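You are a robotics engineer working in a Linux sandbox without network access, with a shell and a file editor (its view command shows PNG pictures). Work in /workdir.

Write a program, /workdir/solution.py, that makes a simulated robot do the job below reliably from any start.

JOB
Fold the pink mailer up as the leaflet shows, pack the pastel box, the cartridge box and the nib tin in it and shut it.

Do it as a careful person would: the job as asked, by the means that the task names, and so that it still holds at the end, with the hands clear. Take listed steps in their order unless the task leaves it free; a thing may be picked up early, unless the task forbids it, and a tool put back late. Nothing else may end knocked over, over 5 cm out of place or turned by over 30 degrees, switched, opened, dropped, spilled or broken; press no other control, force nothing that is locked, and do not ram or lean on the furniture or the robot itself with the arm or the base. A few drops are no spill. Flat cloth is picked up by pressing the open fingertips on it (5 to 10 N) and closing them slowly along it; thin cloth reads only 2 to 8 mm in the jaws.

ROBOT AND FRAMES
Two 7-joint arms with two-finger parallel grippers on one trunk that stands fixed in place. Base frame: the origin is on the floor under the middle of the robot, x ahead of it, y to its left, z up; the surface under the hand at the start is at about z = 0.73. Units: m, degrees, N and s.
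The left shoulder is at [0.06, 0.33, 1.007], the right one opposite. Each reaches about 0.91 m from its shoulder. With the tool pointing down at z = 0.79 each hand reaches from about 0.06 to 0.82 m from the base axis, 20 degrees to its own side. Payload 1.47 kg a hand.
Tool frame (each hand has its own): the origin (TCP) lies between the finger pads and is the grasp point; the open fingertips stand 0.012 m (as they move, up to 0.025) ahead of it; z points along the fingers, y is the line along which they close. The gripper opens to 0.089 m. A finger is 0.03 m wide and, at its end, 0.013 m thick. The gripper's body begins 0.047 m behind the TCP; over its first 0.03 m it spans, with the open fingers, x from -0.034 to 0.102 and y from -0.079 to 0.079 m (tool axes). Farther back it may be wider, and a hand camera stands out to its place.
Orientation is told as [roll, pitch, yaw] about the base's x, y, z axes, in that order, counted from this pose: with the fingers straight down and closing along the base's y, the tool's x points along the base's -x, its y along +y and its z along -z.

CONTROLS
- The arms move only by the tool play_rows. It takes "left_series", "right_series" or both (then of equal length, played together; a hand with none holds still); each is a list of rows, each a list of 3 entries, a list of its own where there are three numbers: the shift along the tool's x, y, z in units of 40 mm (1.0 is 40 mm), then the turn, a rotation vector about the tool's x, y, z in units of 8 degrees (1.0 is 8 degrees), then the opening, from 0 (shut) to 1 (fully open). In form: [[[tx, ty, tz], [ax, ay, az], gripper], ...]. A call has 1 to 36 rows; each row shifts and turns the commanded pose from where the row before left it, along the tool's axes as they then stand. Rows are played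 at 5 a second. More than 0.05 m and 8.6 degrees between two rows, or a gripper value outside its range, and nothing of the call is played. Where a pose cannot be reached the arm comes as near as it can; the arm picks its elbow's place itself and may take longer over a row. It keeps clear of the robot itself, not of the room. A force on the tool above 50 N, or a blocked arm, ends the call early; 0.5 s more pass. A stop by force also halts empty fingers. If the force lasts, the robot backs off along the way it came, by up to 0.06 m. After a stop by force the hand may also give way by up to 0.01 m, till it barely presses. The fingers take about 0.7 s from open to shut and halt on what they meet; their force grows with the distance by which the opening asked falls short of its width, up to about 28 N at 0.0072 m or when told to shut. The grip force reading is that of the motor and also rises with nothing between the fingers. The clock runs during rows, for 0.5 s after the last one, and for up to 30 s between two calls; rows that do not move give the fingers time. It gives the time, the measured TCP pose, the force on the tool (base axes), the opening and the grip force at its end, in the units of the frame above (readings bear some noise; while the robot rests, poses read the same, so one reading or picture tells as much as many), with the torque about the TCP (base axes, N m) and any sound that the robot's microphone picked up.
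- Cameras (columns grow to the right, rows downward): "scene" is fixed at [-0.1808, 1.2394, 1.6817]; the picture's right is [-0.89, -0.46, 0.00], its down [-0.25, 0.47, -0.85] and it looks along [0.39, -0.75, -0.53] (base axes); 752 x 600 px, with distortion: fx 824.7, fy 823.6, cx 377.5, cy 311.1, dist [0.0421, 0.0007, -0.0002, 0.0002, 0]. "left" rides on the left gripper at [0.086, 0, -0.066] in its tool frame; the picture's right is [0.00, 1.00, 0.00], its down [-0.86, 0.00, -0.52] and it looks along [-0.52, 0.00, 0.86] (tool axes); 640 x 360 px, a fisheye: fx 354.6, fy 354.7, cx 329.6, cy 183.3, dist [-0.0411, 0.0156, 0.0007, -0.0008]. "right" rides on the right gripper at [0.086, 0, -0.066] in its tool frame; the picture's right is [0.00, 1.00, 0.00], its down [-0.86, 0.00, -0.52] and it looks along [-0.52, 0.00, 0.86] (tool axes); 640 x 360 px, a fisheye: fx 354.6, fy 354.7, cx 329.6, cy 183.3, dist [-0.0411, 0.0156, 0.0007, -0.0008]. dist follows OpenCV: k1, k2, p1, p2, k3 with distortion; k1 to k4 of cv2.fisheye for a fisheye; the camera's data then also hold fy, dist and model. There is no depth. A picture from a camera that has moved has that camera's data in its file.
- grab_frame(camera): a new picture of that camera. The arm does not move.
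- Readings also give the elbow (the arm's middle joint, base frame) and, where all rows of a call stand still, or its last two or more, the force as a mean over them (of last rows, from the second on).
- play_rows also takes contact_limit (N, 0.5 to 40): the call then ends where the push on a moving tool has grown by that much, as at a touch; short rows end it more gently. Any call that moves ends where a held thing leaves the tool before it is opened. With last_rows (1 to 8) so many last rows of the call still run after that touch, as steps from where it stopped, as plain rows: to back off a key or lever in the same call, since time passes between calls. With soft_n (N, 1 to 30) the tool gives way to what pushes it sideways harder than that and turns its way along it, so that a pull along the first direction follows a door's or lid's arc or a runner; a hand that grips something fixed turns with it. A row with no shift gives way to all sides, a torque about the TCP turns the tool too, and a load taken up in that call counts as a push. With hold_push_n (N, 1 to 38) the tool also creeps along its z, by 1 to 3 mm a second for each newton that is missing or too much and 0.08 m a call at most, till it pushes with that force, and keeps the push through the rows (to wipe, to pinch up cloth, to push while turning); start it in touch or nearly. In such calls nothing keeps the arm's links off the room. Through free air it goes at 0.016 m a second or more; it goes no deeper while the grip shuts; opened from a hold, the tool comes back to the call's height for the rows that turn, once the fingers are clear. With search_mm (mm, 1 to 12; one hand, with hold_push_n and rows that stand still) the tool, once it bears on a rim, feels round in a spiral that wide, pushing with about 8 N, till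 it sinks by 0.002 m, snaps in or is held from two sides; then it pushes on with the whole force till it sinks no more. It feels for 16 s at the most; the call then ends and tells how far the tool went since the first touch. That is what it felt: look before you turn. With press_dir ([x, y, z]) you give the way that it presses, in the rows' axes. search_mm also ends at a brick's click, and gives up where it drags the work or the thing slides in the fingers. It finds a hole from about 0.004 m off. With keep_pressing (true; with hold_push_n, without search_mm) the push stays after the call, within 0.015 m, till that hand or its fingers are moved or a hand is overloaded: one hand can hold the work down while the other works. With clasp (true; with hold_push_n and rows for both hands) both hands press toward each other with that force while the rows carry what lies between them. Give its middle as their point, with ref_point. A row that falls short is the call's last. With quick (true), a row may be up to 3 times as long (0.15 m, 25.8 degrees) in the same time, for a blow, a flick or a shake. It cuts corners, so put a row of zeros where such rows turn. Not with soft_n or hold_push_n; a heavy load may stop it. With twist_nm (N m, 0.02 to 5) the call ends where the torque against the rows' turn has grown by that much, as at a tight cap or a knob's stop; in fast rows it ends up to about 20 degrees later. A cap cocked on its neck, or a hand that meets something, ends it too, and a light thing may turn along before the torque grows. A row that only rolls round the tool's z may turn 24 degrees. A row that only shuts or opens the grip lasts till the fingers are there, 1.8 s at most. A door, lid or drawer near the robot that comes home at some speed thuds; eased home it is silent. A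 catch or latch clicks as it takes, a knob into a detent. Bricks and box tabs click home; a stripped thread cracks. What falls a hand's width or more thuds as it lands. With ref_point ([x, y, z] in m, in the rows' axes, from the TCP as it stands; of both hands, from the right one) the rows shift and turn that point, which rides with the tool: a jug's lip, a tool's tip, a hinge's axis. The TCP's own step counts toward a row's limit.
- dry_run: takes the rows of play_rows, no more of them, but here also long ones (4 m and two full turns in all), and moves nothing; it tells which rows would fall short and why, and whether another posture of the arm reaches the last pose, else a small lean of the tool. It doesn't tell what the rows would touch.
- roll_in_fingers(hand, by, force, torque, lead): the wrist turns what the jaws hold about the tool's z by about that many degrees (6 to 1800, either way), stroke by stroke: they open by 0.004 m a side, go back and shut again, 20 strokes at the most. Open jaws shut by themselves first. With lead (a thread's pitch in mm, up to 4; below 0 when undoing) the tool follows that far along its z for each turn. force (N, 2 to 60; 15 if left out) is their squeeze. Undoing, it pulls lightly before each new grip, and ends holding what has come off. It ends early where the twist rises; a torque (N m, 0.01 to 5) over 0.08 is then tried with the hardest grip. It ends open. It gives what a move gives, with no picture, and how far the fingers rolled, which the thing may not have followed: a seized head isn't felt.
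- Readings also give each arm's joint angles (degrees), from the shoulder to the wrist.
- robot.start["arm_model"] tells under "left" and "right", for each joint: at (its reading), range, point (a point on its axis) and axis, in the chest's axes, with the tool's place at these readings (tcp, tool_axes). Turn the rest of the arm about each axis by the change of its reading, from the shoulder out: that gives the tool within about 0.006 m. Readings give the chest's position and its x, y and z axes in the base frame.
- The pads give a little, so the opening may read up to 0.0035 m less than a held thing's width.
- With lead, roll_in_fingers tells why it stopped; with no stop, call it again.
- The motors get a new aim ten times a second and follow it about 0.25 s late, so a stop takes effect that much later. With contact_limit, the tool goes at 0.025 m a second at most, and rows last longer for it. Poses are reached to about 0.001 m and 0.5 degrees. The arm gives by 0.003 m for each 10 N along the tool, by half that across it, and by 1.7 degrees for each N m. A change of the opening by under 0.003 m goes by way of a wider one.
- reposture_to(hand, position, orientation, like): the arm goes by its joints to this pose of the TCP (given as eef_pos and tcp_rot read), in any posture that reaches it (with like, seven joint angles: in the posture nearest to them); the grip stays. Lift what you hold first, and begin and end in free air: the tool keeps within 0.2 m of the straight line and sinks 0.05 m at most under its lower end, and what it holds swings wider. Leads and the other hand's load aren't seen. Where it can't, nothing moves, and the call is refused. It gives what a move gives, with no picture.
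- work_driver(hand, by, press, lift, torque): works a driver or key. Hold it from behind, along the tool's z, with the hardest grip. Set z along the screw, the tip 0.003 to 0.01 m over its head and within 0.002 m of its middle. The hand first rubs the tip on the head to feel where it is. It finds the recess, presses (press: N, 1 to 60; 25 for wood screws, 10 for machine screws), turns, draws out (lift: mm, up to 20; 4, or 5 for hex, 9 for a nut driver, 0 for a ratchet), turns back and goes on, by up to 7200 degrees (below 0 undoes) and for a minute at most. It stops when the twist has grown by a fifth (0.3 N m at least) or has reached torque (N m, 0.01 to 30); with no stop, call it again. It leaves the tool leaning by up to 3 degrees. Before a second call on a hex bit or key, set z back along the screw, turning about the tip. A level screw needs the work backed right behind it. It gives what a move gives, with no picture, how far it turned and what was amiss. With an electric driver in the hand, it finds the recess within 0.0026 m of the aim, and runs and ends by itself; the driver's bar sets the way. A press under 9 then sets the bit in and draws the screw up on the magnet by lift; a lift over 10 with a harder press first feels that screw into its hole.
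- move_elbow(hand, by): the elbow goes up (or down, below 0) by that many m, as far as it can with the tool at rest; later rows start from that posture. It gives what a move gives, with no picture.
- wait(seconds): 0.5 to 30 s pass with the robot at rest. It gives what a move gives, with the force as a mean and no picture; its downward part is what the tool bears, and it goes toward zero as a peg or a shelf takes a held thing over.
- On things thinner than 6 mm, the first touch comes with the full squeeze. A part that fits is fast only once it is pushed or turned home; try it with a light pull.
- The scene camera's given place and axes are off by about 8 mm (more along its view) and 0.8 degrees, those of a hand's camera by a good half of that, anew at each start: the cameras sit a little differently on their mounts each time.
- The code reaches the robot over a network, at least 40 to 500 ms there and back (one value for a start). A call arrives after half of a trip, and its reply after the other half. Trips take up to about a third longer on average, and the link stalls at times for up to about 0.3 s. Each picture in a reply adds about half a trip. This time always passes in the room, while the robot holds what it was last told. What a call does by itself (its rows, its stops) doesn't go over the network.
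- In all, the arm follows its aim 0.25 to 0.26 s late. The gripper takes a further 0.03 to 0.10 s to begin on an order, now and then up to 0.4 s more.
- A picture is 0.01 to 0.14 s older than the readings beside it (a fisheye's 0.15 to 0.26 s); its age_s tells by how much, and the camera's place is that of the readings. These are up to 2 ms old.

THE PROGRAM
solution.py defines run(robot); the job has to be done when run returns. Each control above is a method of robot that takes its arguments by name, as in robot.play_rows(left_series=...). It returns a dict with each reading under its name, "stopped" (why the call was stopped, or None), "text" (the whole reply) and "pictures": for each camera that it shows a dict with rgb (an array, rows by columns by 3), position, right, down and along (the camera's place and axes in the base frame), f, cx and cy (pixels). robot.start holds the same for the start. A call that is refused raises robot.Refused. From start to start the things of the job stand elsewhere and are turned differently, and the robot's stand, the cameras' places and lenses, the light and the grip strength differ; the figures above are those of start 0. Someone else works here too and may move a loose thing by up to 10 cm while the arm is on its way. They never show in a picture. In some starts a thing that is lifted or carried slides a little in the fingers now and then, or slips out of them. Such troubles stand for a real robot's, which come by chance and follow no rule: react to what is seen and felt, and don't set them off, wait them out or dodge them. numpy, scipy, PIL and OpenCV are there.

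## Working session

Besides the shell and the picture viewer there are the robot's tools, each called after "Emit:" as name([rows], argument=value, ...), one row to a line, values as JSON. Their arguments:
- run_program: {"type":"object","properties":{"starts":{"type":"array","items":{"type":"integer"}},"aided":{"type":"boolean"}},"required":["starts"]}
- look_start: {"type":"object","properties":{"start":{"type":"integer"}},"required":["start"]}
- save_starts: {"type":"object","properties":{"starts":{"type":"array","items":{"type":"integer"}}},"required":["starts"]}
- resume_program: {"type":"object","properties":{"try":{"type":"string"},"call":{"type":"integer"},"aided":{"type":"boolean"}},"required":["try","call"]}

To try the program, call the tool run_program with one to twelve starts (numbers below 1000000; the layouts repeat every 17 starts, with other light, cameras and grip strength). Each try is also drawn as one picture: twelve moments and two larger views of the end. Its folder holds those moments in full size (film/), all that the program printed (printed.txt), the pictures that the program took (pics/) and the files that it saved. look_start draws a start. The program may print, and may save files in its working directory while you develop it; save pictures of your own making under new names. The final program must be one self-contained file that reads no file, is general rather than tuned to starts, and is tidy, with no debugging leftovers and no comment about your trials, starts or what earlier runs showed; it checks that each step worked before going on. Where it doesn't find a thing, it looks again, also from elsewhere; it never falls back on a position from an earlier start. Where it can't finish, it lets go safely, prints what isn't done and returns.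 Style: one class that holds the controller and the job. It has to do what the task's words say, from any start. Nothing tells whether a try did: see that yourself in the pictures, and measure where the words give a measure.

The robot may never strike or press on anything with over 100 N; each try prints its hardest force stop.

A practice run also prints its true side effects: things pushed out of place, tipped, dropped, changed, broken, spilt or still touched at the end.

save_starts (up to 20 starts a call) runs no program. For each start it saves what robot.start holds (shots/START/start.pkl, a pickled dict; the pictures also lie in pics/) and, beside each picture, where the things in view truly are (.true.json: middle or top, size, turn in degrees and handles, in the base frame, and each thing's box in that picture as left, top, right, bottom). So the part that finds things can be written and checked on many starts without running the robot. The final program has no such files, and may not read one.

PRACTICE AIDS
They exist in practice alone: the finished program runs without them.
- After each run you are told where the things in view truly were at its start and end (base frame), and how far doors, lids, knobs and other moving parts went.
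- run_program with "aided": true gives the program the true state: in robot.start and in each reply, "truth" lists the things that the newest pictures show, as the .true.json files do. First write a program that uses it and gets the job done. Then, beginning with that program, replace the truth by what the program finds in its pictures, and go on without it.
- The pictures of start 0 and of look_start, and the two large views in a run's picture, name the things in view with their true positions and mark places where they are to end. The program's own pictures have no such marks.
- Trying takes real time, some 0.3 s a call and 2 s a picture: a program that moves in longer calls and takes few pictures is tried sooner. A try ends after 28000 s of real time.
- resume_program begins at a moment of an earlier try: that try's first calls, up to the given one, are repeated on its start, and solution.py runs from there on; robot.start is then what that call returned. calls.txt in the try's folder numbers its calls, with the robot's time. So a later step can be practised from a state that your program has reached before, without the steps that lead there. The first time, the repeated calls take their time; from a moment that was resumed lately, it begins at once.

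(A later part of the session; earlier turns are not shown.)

```bash
cd /workdir; for s in 3 5 16; do echo == $s; grep "^TRUE\|^!\|^SEE" runs/148_start$s/log.txt | cut -c1-230 | sed 's/ L \[.*\] R / R /'; done
```

```text
== 3
SEE 14 r calibrate:603<survey:622 [607.7 -78.6 132.9] err [-0.3 -0.4  0.3] q=0.97/0.3 
TRUE overlap 27.67370739473541
!  22 left hold:447<free_blank:845 stopped in row 3 (left hand): the force on the tool passed its limit at 50 N (the readings are from after the stop); the commanded pose is now the measured one
!  23 left hold:447<free_blank:845 stopped in row 11 (left hand): the force on the tool passed its limit at 50 N (the readings are from after the stop); the commanded pose is now the measured one
SEE 27 r track_blank:886<free_blank:847 [614.5 -70.7 130. ] err [ 0.3 -0.5  0.2] q=0.95/0.2 
TRUE  t=81 [606.7 -67.6 128.5] (766-201j) [0.73, 0.734] None overlap None R [ 598.7 -162.4  752.2] [-0.6  0.   0.5]
TRUE  t=83 [607.  -68.1 128.7] (767-200j) [0.73, 0.734] None overlap None R [ 614.3 -181.7  750.5] [ 0.1  0.2 -0. ]
SEE 41 r track_blank:886<free_blank:847 [608.  -69.  128.7] err [ 0.2 -0.   0.1] q=0.96/0.2 
TRUE  t=105 [600.  -65.8 127.5] (757-201j) [0.73, 0.733] None overlap None R [ 589.1 -160.4  751.6] [0.3 0.7 0.4]
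TRUE  t=107 [599.  -66.2 127.8] (757-201j) [0.73, 0.734] None overlap None R [ 605.  -179.3  750.7] [ 0.1 -0.3  0.1]
!  54 right fly:402<overlook:650 stopped in row 8 (left hand): the force on the tool passed its limit at 50 N (the readings are from after the stop); the commanded pose is now the measured one
SEE 57 r track_blank:886<free_blank:847 [603.1 -67.8 128. ] err [ 0.2 -0.1  0.2] q=0.97/0.2 
!  64 right meet_edge:986<pinch_ear:1017 stopped in row 4 (left hand): the force on the tool passed its limit at 50 N (the readings are from after the stop); the commanded pose is now the measured one
TRUE  t=136 [596.4 -61.9 126.6] (752-200j) [0.73, 0.734] None overlap None R [ 584.8 -160.2  751.3] [0.3 0.  0.2]
TRUE  t=139 [598.1 -62.9 126.8] (754-201j) [0.73, 0.734] None overlap None R [ 599.8 -178.8  749.5] [0.2 0.1 0.1]
TRUE  t=149 [600.  -60.1 127.2] (757-197j) [0.73, 0.735] None overlap None R [ 595.2 -178.2  780. ] [-0.1 -0.1  0.1]
TRUE  t=153 [600.9 -59.4 127. ] (757-197j) [0.73, 0.735] None overlap None R [ 591.7 -178.7  780.6] [-0.5 -0.1 -0.1]
TRUE  t=156 [601.1 -58.4 127.1] (757-195j) [0.73, 0.735] None overlap None R [ 589.4 -179.7  780.9] [-0.2 -0.2  0.7]
TRUE  t=160 [601.3 -57.5 127.2] (758-194j) [0.73, 0.735] None overlap None R [ 585.8 -180.3  781.7] [-0.2  0.   0.3]
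TRUE  t=164 [602.  -56.8 127.3] (759-193j) [0.73, 0.735] None overlap None R [ 582.1 -180.7  782.2] [ 0.6  0.8 -0.3]
TRUE  t=167 [602.  -56.  127.4] (759-192j) [0.73, 0.735] None overlap None R [ 578.8 -180.9  783.8] [ 0.1 -0.2 -0.4]
TRUE  t=171 [602.1 -55.1 127.7] (760-190j) [0.73, 0.735] None overlap None R [ 576.1 -181.7  784.6] [ 0.2 -0.6  0.2]
TRUE  t=175 [602.4 -54.4 127.7] (760-190j) [0.73, 0.735] None overlap None R [ 573.4 -182.5  784.6] [-0.7 -0.2 -1.1]
TRUE  t=178 [603.  -54.  127.6] (761-189j) [0.73, 0.735] None overlap None R [ 569.9 -182.9  785.9] [-0.1  0.3 -0.8]
TRUE  t=182 [603.  -53.3 127.8] (761-188j) [0.73, 0.735] None overlap None R [ 566.1 -183.4  786.8] [-0.6  0.1 -0.6]
TRUE  t=186 [603.  -52.4 127.8] (761-187j) [0.73, 0.735] None overlap None R [ 563.6 -184.7  787.2] [ 0.5 -0.8  0.6]
TRUE  t=188 [603.  -52.3 127.8] (761-187j) [0.73, 0.735] None overlap None R [ 563.3 -183.8  757.2] [-0.2 -0.1  0.5]
TRUE  t=190 [603.3 -51.7 128.1] (762-186j) [0.73, 0.735] None overlap None R [ 579.2 -171.2  834.1] [ 0.   0.4 -0.7]
TRUE after t=190 [603.3 -51.7 128.1] (762-186j) [0.73, 0.735] None overlap None R [ 579.2 -171.2  834.1] [ 0.   0.4 -0.7]
SEE 117 r calibrate:603<survey:622 [604.1 -47.1 128.7] err [-0.1 -0.1  0.1] q=0.98/0.3 
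TRUE overlap 26.330442150292914
TRUE end t=218 [603.9 -45.9 128.8] (764-178j) [0.73, 0.735] None overlap None R [ 570.  -238.9 1029.5] [-0.1  0.2  0. ]
== 5
SEE 13 r calibrate:603<survey:622 [ 655.7 -175.8 -121. ] err [-0.7  0.6 -0.1] q=0.99/0.4 
TRUE overlap 31.63942592640558
!  18 left hold:447<free_blank:845 stopped in row 4 (left hand): the force on the tool passed its limit at 50 N (the readings are from after the stop); the commanded pose is now the measured one
!  19 left hold:447<free_blank:845 stopped in row 5 (left hand): the force on the tool passed its limit at 50 N (the readings are from after the stop); the commanded pose is now the measured one
!  20 left hold:447<free_blank:845 stopped in row 1 (left hand): the held thing left the tool; the commanded pose is now the measured one
!  23 left hold:447<free_blank:845 stopped in row 2 (left hand): the force on the tool passed its limit at 50 N (the readings are from after the stop); the commanded pose is now the measured one
SEE 28 r track_blank:886<free_blank:847 [ 648.6 -189.2 -120.7] err [-0.1  0.6 -0.2] q=0.99/0.2 
TRUE  t=78 [ 649. -186. -122.] (890-257j) [0.73, 0.733] None overlap None R [ 679.4 -277.   752.1] [ 0.5 -0.6 -0.5]
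TRUE  t=81 [ 648.9 -185.9 -122.1] (889-258j) [0.73, 0.733] None overlap None R [ 666.9 -298.1  751.3] [1.7 1.8 0.9]
!  39 left let_go:995<free_blank:851 stopped in row 6 (left hand): the force on the tool passed its limit at 50 N (the readings are from after the stop); the commanded pose is now the measured one
TRUE  t=93 [ 641.4 -187.  -121.6] (883-257j) [0.748, 0.762] None overlap None R [ 660.6 -298.8  780.2] [ 0.8 -0.4 -2. ]
TRUE  t=97 [ 639.1 -186.6 -121.7] (880-257j) [0.75, 0.764] None overlap None R [ 658.4 -298.3  782.3] [0.5 0.  0.2]
TRUE  t=101 [ 636.1 -186.5 -121.7] (877-257j) [0.751, 0.765] None overlap None R [ 655.6 -298.3  783.4] [-0.3  0.4 -0.8]
TRUE  t=105 [ 632.1 -186.1 -121.8] (873-257j) [0.752, 0.765] None overlap None R [ 651.7 -298.1  783.4] [ 0.8 -0.9 -1.9]
TRUE  t=108 [ 629.6 -185.6 -121.7] (871-256j) [0.753, 0.766] None overlap None R [ 649.6 -297.8  783.7] [-0.1  0.6  0. ]
TRUE  t=112 [ 626.  -186.  -121.6] (867-256j) [0.754, 0.767] None overlap None R [ 645.6 -298.   784.9] [ 0.3  0.9 -0.7]
TRUE  t=116 [ 622.4 -185.5 -121.6] (864-256j) [0.756, 0.768] None overlap None R [ 641.9 -297.8  785.7] [-0.1  1.4 -1.3]
TRUE  t=120 [ 618.9 -185.7 -121.7] (860-256j) [0.757, 0.769] None overlap None R [ 638.4 -297.6  786.6] [ 0.1  1.  -0.2]
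TRUE  t=124 [ 617.  -185.3 -121.8] (858-256j) [0.758, 0.77] None overlap None R [ 636.2 -297.   787.5] [ 0.  -0.5 -1.8]
TRUE  t=128 [ 614.3 -184.6 -121.7] (855-255j) [0.758, 0.77] None overlap None R [ 633.2 -296.7  787.4] [ 0.3 -1.  -1.2]
TRUE  t=132 [ 609.9 -184.3 -121.8] (851-255j) [0.759, 0.77] None overlap None R [ 628.9 -296.3  788.3] [ 0.3 -0.5 -2.6]
TRUE  t=134 [ 610.4 -185.2 -121.9] (851-256j) [0.737, 0.743] None overlap None R [ 629.2 -297.2  758.8] [-0.5 -0.2 -0.4]
TRUE  t=137 [ 611.2 -187.6 -121.2] (853-256j) [0.73, 0.736] None overlap None R [ 647.  -307.3  836.6] [-0.1 -0.7 -0.1]
TRUE after t=137 [ 611.7 -189.2 -121. ] (854-256j) [0.73, 0.736] None overlap None R [ 647.  -307.3  836.6] [-0.1 -0.7 -0.1]
SEE 85 r calibrate:603<survey:622 [ 610.1 -238.3 -112. ] err [-0.2  0.9 -0. ] q=0.96/0.4 rbe=/44
TRUE overlap 24.665143238062306
TRUE end t=167 [ 607.4 -238.6 -111.6] (858-280j) [0.73, 0.736] None overlap None R [ 569.7 -239.  1029.6] [0.3 0.3 0.1]
== 16
SEE 13 r calibrate:603<survey:622 [ 569.5 -222.4   49.1] err [-0.8  0.3 -0.2] q=0.98/0.3 
TRUE overlap 21.18850277763761
SEE 20 r track_blank:886<free_blank:847 [ 574.7 -231.3   48.8] err [ 0.1  0.1 -0.3] q=0.99/0.3 
TRUE  t=78 [ 586.5 -227.    46.4] (757-110j) [0.73, 0.735] None overlap None R [ 481.5 -230.1  753.2] [ 0.7 -0.2  0.1]
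TRUE  t=81 [ 586.9 -228.9   46.2] (758-113j) [0.73, 0.735] None overlap None R [ 465.2 -248.7  750.6] [ 0.  -0.1  0.1]
SEE 34 r track_blank:886<free_blank:847 [ 586.8 -230.1   45.8] err [ 0.1  0.1 -0.2] q=0.93/0.2 lbe=/26
TRUE  t=108 [ 587.2 -229.    43.9] (763-120j) [0.73, 0.735] None overlap None R [ 492.7 -222.1  757.1] [-12.1  -0.7  11. ]
TRUE  t=110 [ 586.  -228.7   43.7] (762-120j) [0.73, 0.735] None overlap None R [ 494.  -223.   813.4] [0.3 0.3 0.5]
SEE 48 r track_blank:886<free_blank:847 [ 585.1 -229.3   43.4] err [ 0.3  0.2 -0.3] q=0.92/0.2 lbe=/42
TRUE  t=137 [ 587.9 -229.9   42.7] (766-124j) [0.73, 0.735] None overlap None R [ 491.  -218.4  755.8] [-11.6  -2.6   9.9]
TRUE  t=139 [ 586.9 -229.9   42.7] (765-124j) [0.73, 0.735] None overlap None R [ 493.3 -219.3  812.7] [ 0.   0.3 -0.2]
!  61 left let_go:995<free_blank:851 stopped in row 7 (left hand): the held thing left the tool; the commanded pose is now the measured one
TRUE  t=154 [ 593.3 -243.2   46.3] (764-127j) [0.73, 0.735] None overlap None R [ 488.  -219.3  841.4] [-0.9 -0.6  1. ]
TRUE  t=158 [ 593.  -243.9   46.1] (765-128j) [0.73, 0.735] None overlap None R [ 485.9 -219.2  841.1] [0.  0.9 0.3]
TRUE  t=162 [ 593.1 -244.3   46.2] (764-128j) [0.73, 0.735] None overlap None R [ 483.3 -219.1  841.5] [-0.4 -0.6 -0.6]
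TRUE  t=167 [ 593.  -244.9   46.1] (765-129j) [0.73, 0.735] None overlap None R [ 481.8 -219.2  843. ] [-0.2 -0.3 -0.1]
TRUE  t=172 [ 593.1 -245.2   46.1] (764-129j) [0.73, 0.735] None overlap None R [ 480.4 -219.8  843. ] [-0.7  0.8  0.5]
TRUE  t=176 [ 593.  -245.9   46.1] (765-130j) [0.73, 0.735] None overlap None R [ 477.9 -219.4  843. ] [-1.   0.3  0.2]
TRUE  t=181 [ 593.2 -246.2   45.9] (765-131j) [0.73, 0.735] None overlap None R [ 475.9 -219.   843. ] [-0.5 -0.6  1.1]
TRUE  t=185 [ 592.9 -247.1   45.6] (765-133j) [0.73, 0.735] None overlap None R [ 473.5 -218.7  843.2] [-0.2  0.1  0. ]
TRUE  t=190 [ 593.  -247.5   45.7] (765-133j) [0.73, 0.735] None overlap None R [ 471.9 -218.3  844.6] [ 0.8 -0.6 -0.1]
TRUE  t=194 [ 592.9 -248.    45.6] (765-134j) [0.73, 0.735] None overlap None R [ 469.4 -218.2  844.5] [ 0.   0.1 -0.1]
TRUE  t=199 [ 592.9 -248.3   45.6] (765-134j) [0.73, 0.735] None overlap None R [ 467.8 -218.7  844.5] [-0.2  0.4 -0.6]
TRUE  t=202 [ 592.9 -248.8   45.4] (766-135j) [0.73, 0.735] None overlap None R [ 468.1 -219.5  814.3] [ 0.4  0.4 -0.2]
TRUE  t=205 [ 592.8 -249.1   45.4] (766-135j) [0.73, 0.735] None overlap None R [ 477.6 -235.5  889. ] [-1.2 -0.1  0. ]
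TRUE after t=205 [ 592.8 -249.3   45.3] (766-136j) [0.73, 0.735] None overlap None R [ 477.6 -235.5  889. ] [-1.2 -0.1  0. ]
SEE 105 r calibrate:603<survey:622 [ 592.2 -253.7   44.7] err [-1.  -0.5 -0.3] q=0.94/0.3 lbe=/43
TRUE overlap 29.035009381843793
TRUE end t=235 [ 592.5 -254.    44.8] (766-142j) [0.73, 0.735] None overlap None R [ 579.2 -241.  1031.2] [ 0.1 -0.1  0.2]
```

```bash
cd /workdir; grep "^  .* l t=" runs/148_start5/log.txt | sed -n '4,16p' | cut -c1-200; grep "^  .* l t=" runs/140_start3/log.txt | sed -n '4,14p' | cut -c1-200; grep "^!" runs/140_start3/log.txt | cut -c1-200
```

```text
  16 l t=42 fly:402<hold:440 tip=[-68.1   6.9 101.3] err=[0.1 0.5 1.3] F=[-0.4  0.5  0.2] gap=4.0 q=[30, 55, 5, 61, 10, 43, 146] el=1135 oF=[0.1 0.3 0.1]
  17 l t=46 hold:441<free_blank:845 tip=[-49.8  41.6   9. ] err=[-1.2  1.1  5. ] F=[-1.   0.9  4.1] gap=0.0 q=[33, 79, 4, 32, 9, 47, 148] el=1006 oF=[0.1 0.9 0.3]
  18 l t=48 hold:447<free_blank:845 tip=[-50.2  41.9  10. ] err=[0. 0. 0.] F=[ 0.5 -0.1  2.4] gap=0.0 q=[33, 80, 4, 29, 8, 49, 148] el=1002 oF=[ 0.1 -1.3 -0.1]
  19 l t=50 hold:447<free_blank:845 tip=[-50.2  43.   10.4] err=[0. 0. 0.] F=[-0.7  1.2  1.9] gap=0.0 q=[32, 79, 4, 33, 9, 47, 147] el=1014 oF=[0.1 0.4 0.3]
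  20 l t=51 hold:447<free_blank:845 tip=[-49.5  42.9  10.5] err=[0. 0. 0.] F=[-0.   0.2  2. ] gap=3.1 q=[32, 78, 4, 35, 9, 46, 147] el=1020 oF=[ 0.6 -0.2  0. ]
  21 l t=52 hold:447<free_blank:845 tip=[-50.8  44.7   9.5] err=[-0.4  1.1  5.3] F=[ 0.3 -0.9  6.3] gap=3.7 q=[32, 79, 4, 32, 9, 47, 147] el=1008 oF=[ 0.5  0.4 -0.4]
  22 l t=54 hold:447<free_blank:845 tip=[-50.6  45.7   9.3] err=[-0.3  2.4 10.8] F=[-0.7  1.2  6.1] gap=0.2 q=[33, 81, 4, 30, 9, 48, 148] el=1001 oF=[ 0.1 -0.4  0.4]
  23 l t=54 hold:447<free_blank:845 tip=[-50.9  45.8  10.4] err=[0. 0. 0.] F=[-0.8  0.3  2.2] gap=0.2 q=[33, 80, 4, 30, 9, 47, 148] el=1004 oF=[ 0.6 -0.8  0.3]
  24 l t=57 hold:447<free_blank:845 tip=[-51.2  48.5   8.9] err=[-0.8  4.7 16.4] F=[-1.2 -1.4 16.6] gap=0.2 q=[33, 83, 4, 26, 9, 48, 148] el=995 oF=[-0.5 -1.  -0.5]
  25 l t=58 hold:447<free_blank:845 tip=[-51.3  49.5   8.9] err=[-0.5  5.9 20.1] F=[-0.9 -0.8 21.2] gap=0.2 q=[33, 84, 4, 25, 9, 49, 148] el=985 oF=[-1.   0.2  0.1]
  26 l t=59 hold:447<free_blank:845 tip=[-51.4  50.1   8.8] err=[-0.4  6.7 22.3] F=[-1.2 -7.3 25.3] gap=0.2 q=[33, 84, 4, 24, 9, 49, 148] el=987 oF=[-1.3  0.3 -0.6]
  39 l t=83 let_go:995<free_blank:851 tip=[-68.1  50.4  10. ] err=[0. 0. 0.] F=[0.1 0.8 1.2] gap=2.8 q=[32, 81, 4, 29, 9, 46, 147] el=1000 oF=[0.6 0.1 1.2]
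  40 l t=85 let_go:995<free_blank:851 tip=[-88.3  11.2  97.9] err=[-0.1 -0.6 -0.4] F=[0.4 0.  0.5] gap=4.6 q=[30, 54, 5, 65, 11, 38, 144] el=1137 oF=[ 0.6 -0.4  0. ]
  11 l t=29 fly:402<circle:582 tip=[570.6 109.8 300.4] err=[ 0.6 -0.2  0.4] F=[ 0.2  0.  -0.1] gap=88.8 q=[42, 17, -22, 85, 6, 80, 19] el=1273 oF=[ 0.1 -0.  -0.1]
  17 l t=48 fly:402<hold:440 tip=[ 32.7 152.1 100.1] err=[-0.7  0.2 -0. ] F=[-0.1 -0.2  1.1] gap=3.5 q=[31, 27, 19, 112, -22, 20, -165] el=1246 oF=[ 0.2  0.6 -0.5]
  18 l t=52 hold:441<free_blank:852 tip=[ -8.2 153.9   8.8] err=[-2.5  0.1  4.7] F=[-0.4 -0.2  4.5] gap=0.0 q=[36, 44, 14, 100, -30, 14, -158] el=1180 oF=[-0.2  0.8  0.6]
  19 l t=53 hold:447<free_blank:852 tip=[ -8.3 153.9   8.5] err=[-2.4  0.2 10.4] F=[ 2.5 -0.  12.3] gap=0.0 q=[36, 44, 13, 100, -30, 14, -158] el=1180 oF=[-0.2  0.1  0. ]
  20 l t=54 hold:447<free_blank:852 tip=[ -8.7 153.9   8.3] err=[-3.5  0.2 16.2] F=[ 7.4 -0.2 20.2] gap=0.0 q=[36, 44, 13, 100, -30, 14, -158] el=1180 oF=[-0.3 -0.8 -0.2]
  21 l t=56 hold:447<free_blank:852 tip=[ -9.  153.9   8.3] err=[-5.4  0.3 21.5] F=[ 6.9 -1.5 27.1] gap=0.0 q=[36, 44, 13, 100, -31, 13, -158] el=1182 oF=[ 0.4 -0.3 -0.1]
  22 l t=57 hold:447<free_blank:852 tip=[ -8.9 154.2   8.4] err=[-7.   0.9 24.5] F=[ 7.5 -0.9 30.6] gap=0.0 q=[36, 44, 13, 101, -31, 12, -157] el=1182 oF=[-1.1  1.2 -0.3]
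  23 l t=58 hold:447<free_blank:852 tip=[ -9.  154.2   8.5] err=[-8.8  1.1 26.3] F=[ 6.6 -1.1 32.2] gap=0.0 q=[36, 44, 13, 101, -31, 12, -157] el=1182 oF=[ 1.   0.2 -0.8]
  27 l t=68 press:461<free_blank:869 tip=[ -9.1 154.3   8.5] err=[-8.9  1.2 29.3] F=[ 6.6 -1.6 34.6] gap=0.0 q=[36, 44, 12, 101, -32, 12, -157] el=1182 oF=[ 0.1 -0.1 -0.1]
  28 l t=69 press:461<free_blank:869 tip=[ -9.1 154.3   8.5] err=[-8.9  1.2 30.6] F=[ 7.8 -1.5 36.6] gap=0.0 q=[36, 44, 12, 101, -32, 12, -157] el=1182 oF=[-0.2 -0.1 -0.3]
  39 l t=89 press:461<free_blank:869 tip=[-11.1 153.8   8.6] err=[-10.7   0.7  32. ] F=[ 5.7 -1.9 36.7] gap=0.0 q=[36, 44, 12, 101, -32, 12, -157] el=1182 oF=[3.2 5.1 3. ]
!  74 left press:461<free_blank:869 stopped in row 3 (left hand): the arm was blocked; the commanded pose is now the measured one
!  91 left free_blank:865 stopped in row 8 (left hand): the arm was blocked; the commanded pose is now the measured one
!  108 left press:461<free_blank:866 stopped in row 4 (left hand): the arm was blocked; the commanded pose is now the measured one
!  109 left free_blank:865 stopped in row 4 (left hand): the held thing left the tool; the commanded pose is now the measured one
!  144 left free_blank:865 stopped in row 8 (left hand): the arm was blocked; the commanded pose is now the measured one
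!  145 left press:461<free_blank:866 stopped in row 2 (left hand): the held thing left the tool; the commanded pose is now the measured one
!  146 left press:461<free_blank:866 stopped in row 2 (left hand): the force on the tool passed its limit at 50 N (the readings are from after the stop); the commanded pose is now the measured one
!  164 left press:461<free_blank:866 stopped in row 3 (left hand): the arm was blocked; the commanded pose is now the measured one
!  165 left free_blank:865 stopped in row 1 (left hand): the held thing left the tool; the commanded pose is now the measured one
```

View /workdir/runs/148_start5/film.png

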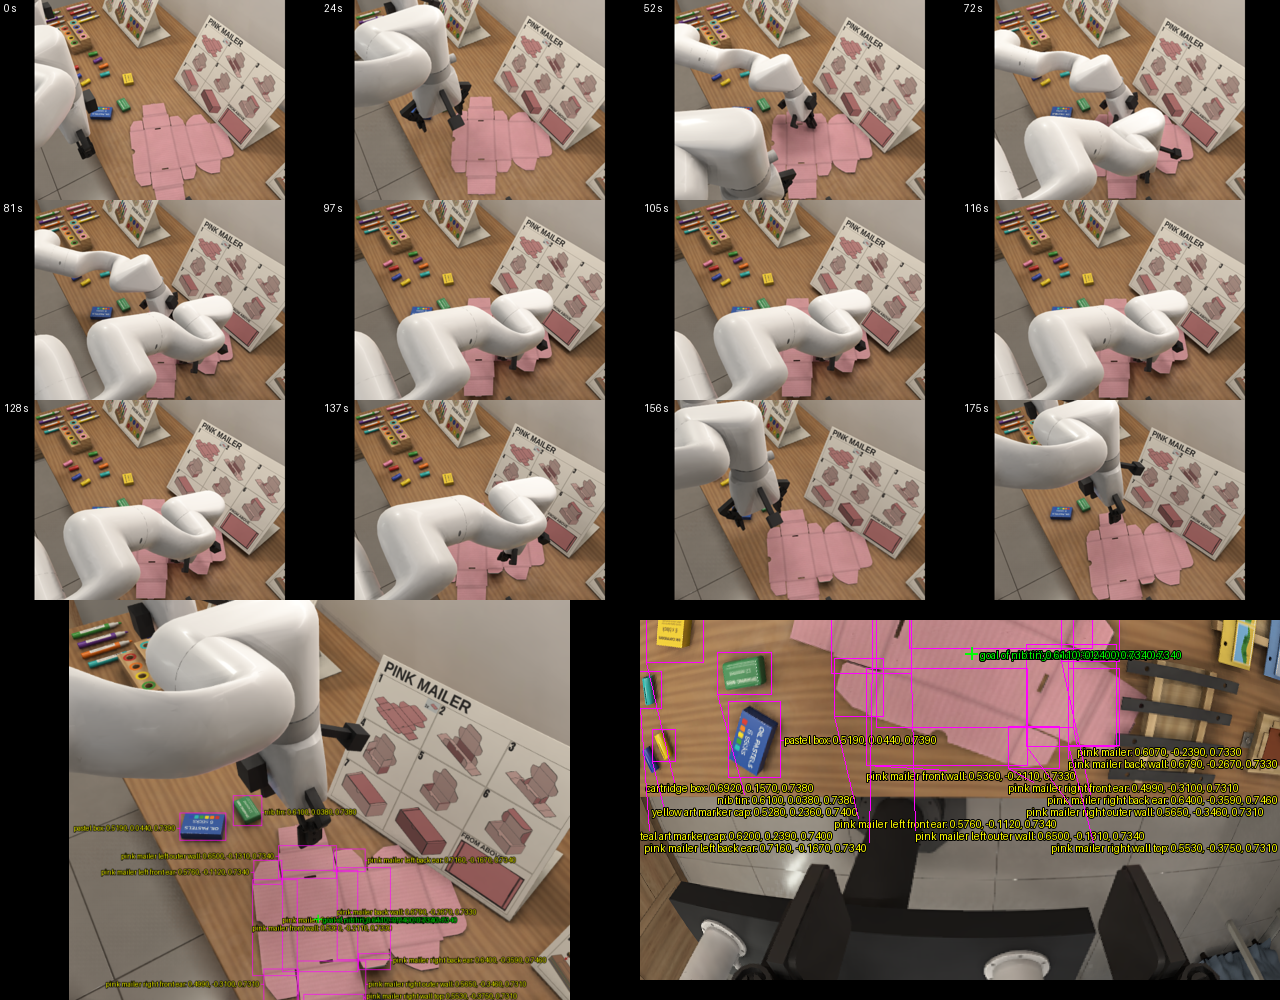

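```bash
cd /workdir && ls && cat mk.sh && wc -l job.py job_v12.py job_v13.py && cat t16.py t15.py
```

```text
__pycache__
aims
cam.py
core.py
dev.py
ed.py
geo0.py
grip.py
job.py
job_v1.py
job_v10.py
job_v11.py
job_v12.py
job_v13.py
job_v2.py
job_v3.py
job_v4.py
job_v5.py
job_v6.py
job_v7.py
job_v8.py
job_v9.py
kin.py
lg.sh
lib.py
mk.sh
mont.py
off.py
pics
push.py
runs
rv.py
shots
sim.py
sol_fallback.py
solution.py
st.py
start0
t0.py
t1.py
t10.py
t11.py
t12.py
t13.py
t14.py
t15.py
t16.py
t17.py
t18.py
t19.py
t2.py
t20.py
t21.py
t3.py
t4.py
t5.py
t6.py
t7.py
t8.py
t9.py
v
#!/bin/bash
# mk.sh final | log | dev N
cd /workdir
if [ "$1" = final ]; then grep -v "self.debug" job.py > solution.py
elif [ "$1" = log ]; then (cat job.py; grep -v "^from job" dev.py; printf "\n\ndef run(robot):\n    Dev(robot).go(${2:-10})\n") > solution.py
else printf "import sys\nsys.path.insert(0, '/workdir')\nfrom dev import Dev\n\n\ndef run(robot):\n    Dev(robot).go($2)\n" > solution.py; fi
  1436 job.py
  1457 job_v12.py
  1464 job_v13.py
  4357 total
from t15 import *
class U(T):
    on=False
    def send(s,h,*a,**kw):
        t=super().send(h,*a,**kw)
        if s.on and h=='right' and caller().split('<')[0].split(':')[0] in ('free_blank','pinch_ear'): s.tell()
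        return t
    def test(s):
        s.survey(); s.say('TRUE overlap',s.overlap())
        s.on=True
        s.free_blank()
        s.on=False
        s.tell('after',('scene','left','right'))
        s.survey(); s.say('TRUE overlap',s.overlap())
        s.tell('end',('scene','left','right'))
from dev import *
FOOT={16:714,3:754,5:866}
class T(Dev):
    def tell(s,tag='',cams=('scene',)):
        t={}
        for c in cams: t.update(tidy(s.robot.grab_frame(camera=c)['truth']))
        b=true_box(t); l=t.get('mailer leaflet'); c=None; o=None
        if b: rim=flat(b.origin)+flat(b.axes[:,0])*along_outline(OUTLINE,3); c=np.round(rim[rim.real.argmax()])
        if b and l: o=round(((rim-1000*complex(*l['centre'][:2]))/flat(heading(l['yaw']+90))).real.max()+99,1)
        s.say('TRUE',tag,'t=%.0f'%s.reply['time'],b and pl(b),c,t.get('pink mailer',{}).get('foot_top_z'),l and (l['centre'][:2],l['yaw']),'overlap',o,'L',tip(s.measured('left')),s.force('left'),'R',tip(s.measured('right')),s.force('right'))
        return b,l
    def test(s):
        for h in HANDS: s.make_way(h)
        s.box,l=s.tell(); assert s.box
        foot={555:714,592:754,637:866}[min((555,592,637),key=lambda x:abs(x-s.box.origin[0]))]
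        rim=flat(s.box.origin)+flat(s.box.axes[:,0])*along_outline(OUTLINE,3); corner=rim[rim.real>rim.real.max()-6].mean()
        spots=np.array([flat(point(s.box,x,y,0)) for x in range(-70,71,5) for y in range(-34,35,4)])
        pin=spots[(abs(spots.imag-corner.imag)+0.2*abs(corner.real-spots.real-230)).argmin()]
        out=azimuth(SHOULDER['left']-vec(pin.real,pin.imag,0)); lean=24
        s.hold('left',stance(s.table,(pin.real,pin.imag,CARD),out,lean*heading(out)[:2],4,15*heading(out)[:2]),110,38)
        s.box=s.tell('pinned')[0] or s.box
        rim=flat(s.box.origin)+flat(s.box.axes[:,0])*along_outline(OUTLINE,3); corner=rim[rim.real>rim.real.max()-6].mean()
        way=(corner-pin)/abs(corner-pin); z=40
        face=pin+way*(foot+z*0.754-pin.real)/way.real; out=-135; lean=np.interp(abs(face-flat(SHOULDER['right'])),(700,880),(25,42))
        s.say('TRUE plan',pin,corner,face,lean)
        pose=stance(s.table,(face.real,face.imag,z),out,lean*heading(out)[:2])
        way=vec(way.real,way.imag,0)
        s.fly('right',shifted(pose,-45*way+25*UP),150)
        s.move('right',shifted(pose,-22*way,10),rest=1)
        gone=-22
        for k in range(24):
            push=-s.force('right')@way
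            gone+=np.clip((22-push)/3,-2,4)
            s.move('right',shifted(pose,gone*way,2),rest=3)
            if k%2: s.tell('%.0f'%gone)
            if (tip(s.measured('right'))-tip(pose))@way>30: break
        s.move('right',shifted(pose,-40*way+40*UP,10)); s.make_way('right'); s.let_go('left'); s.make_way('left'); s.tell('end',('scene','right'))
```

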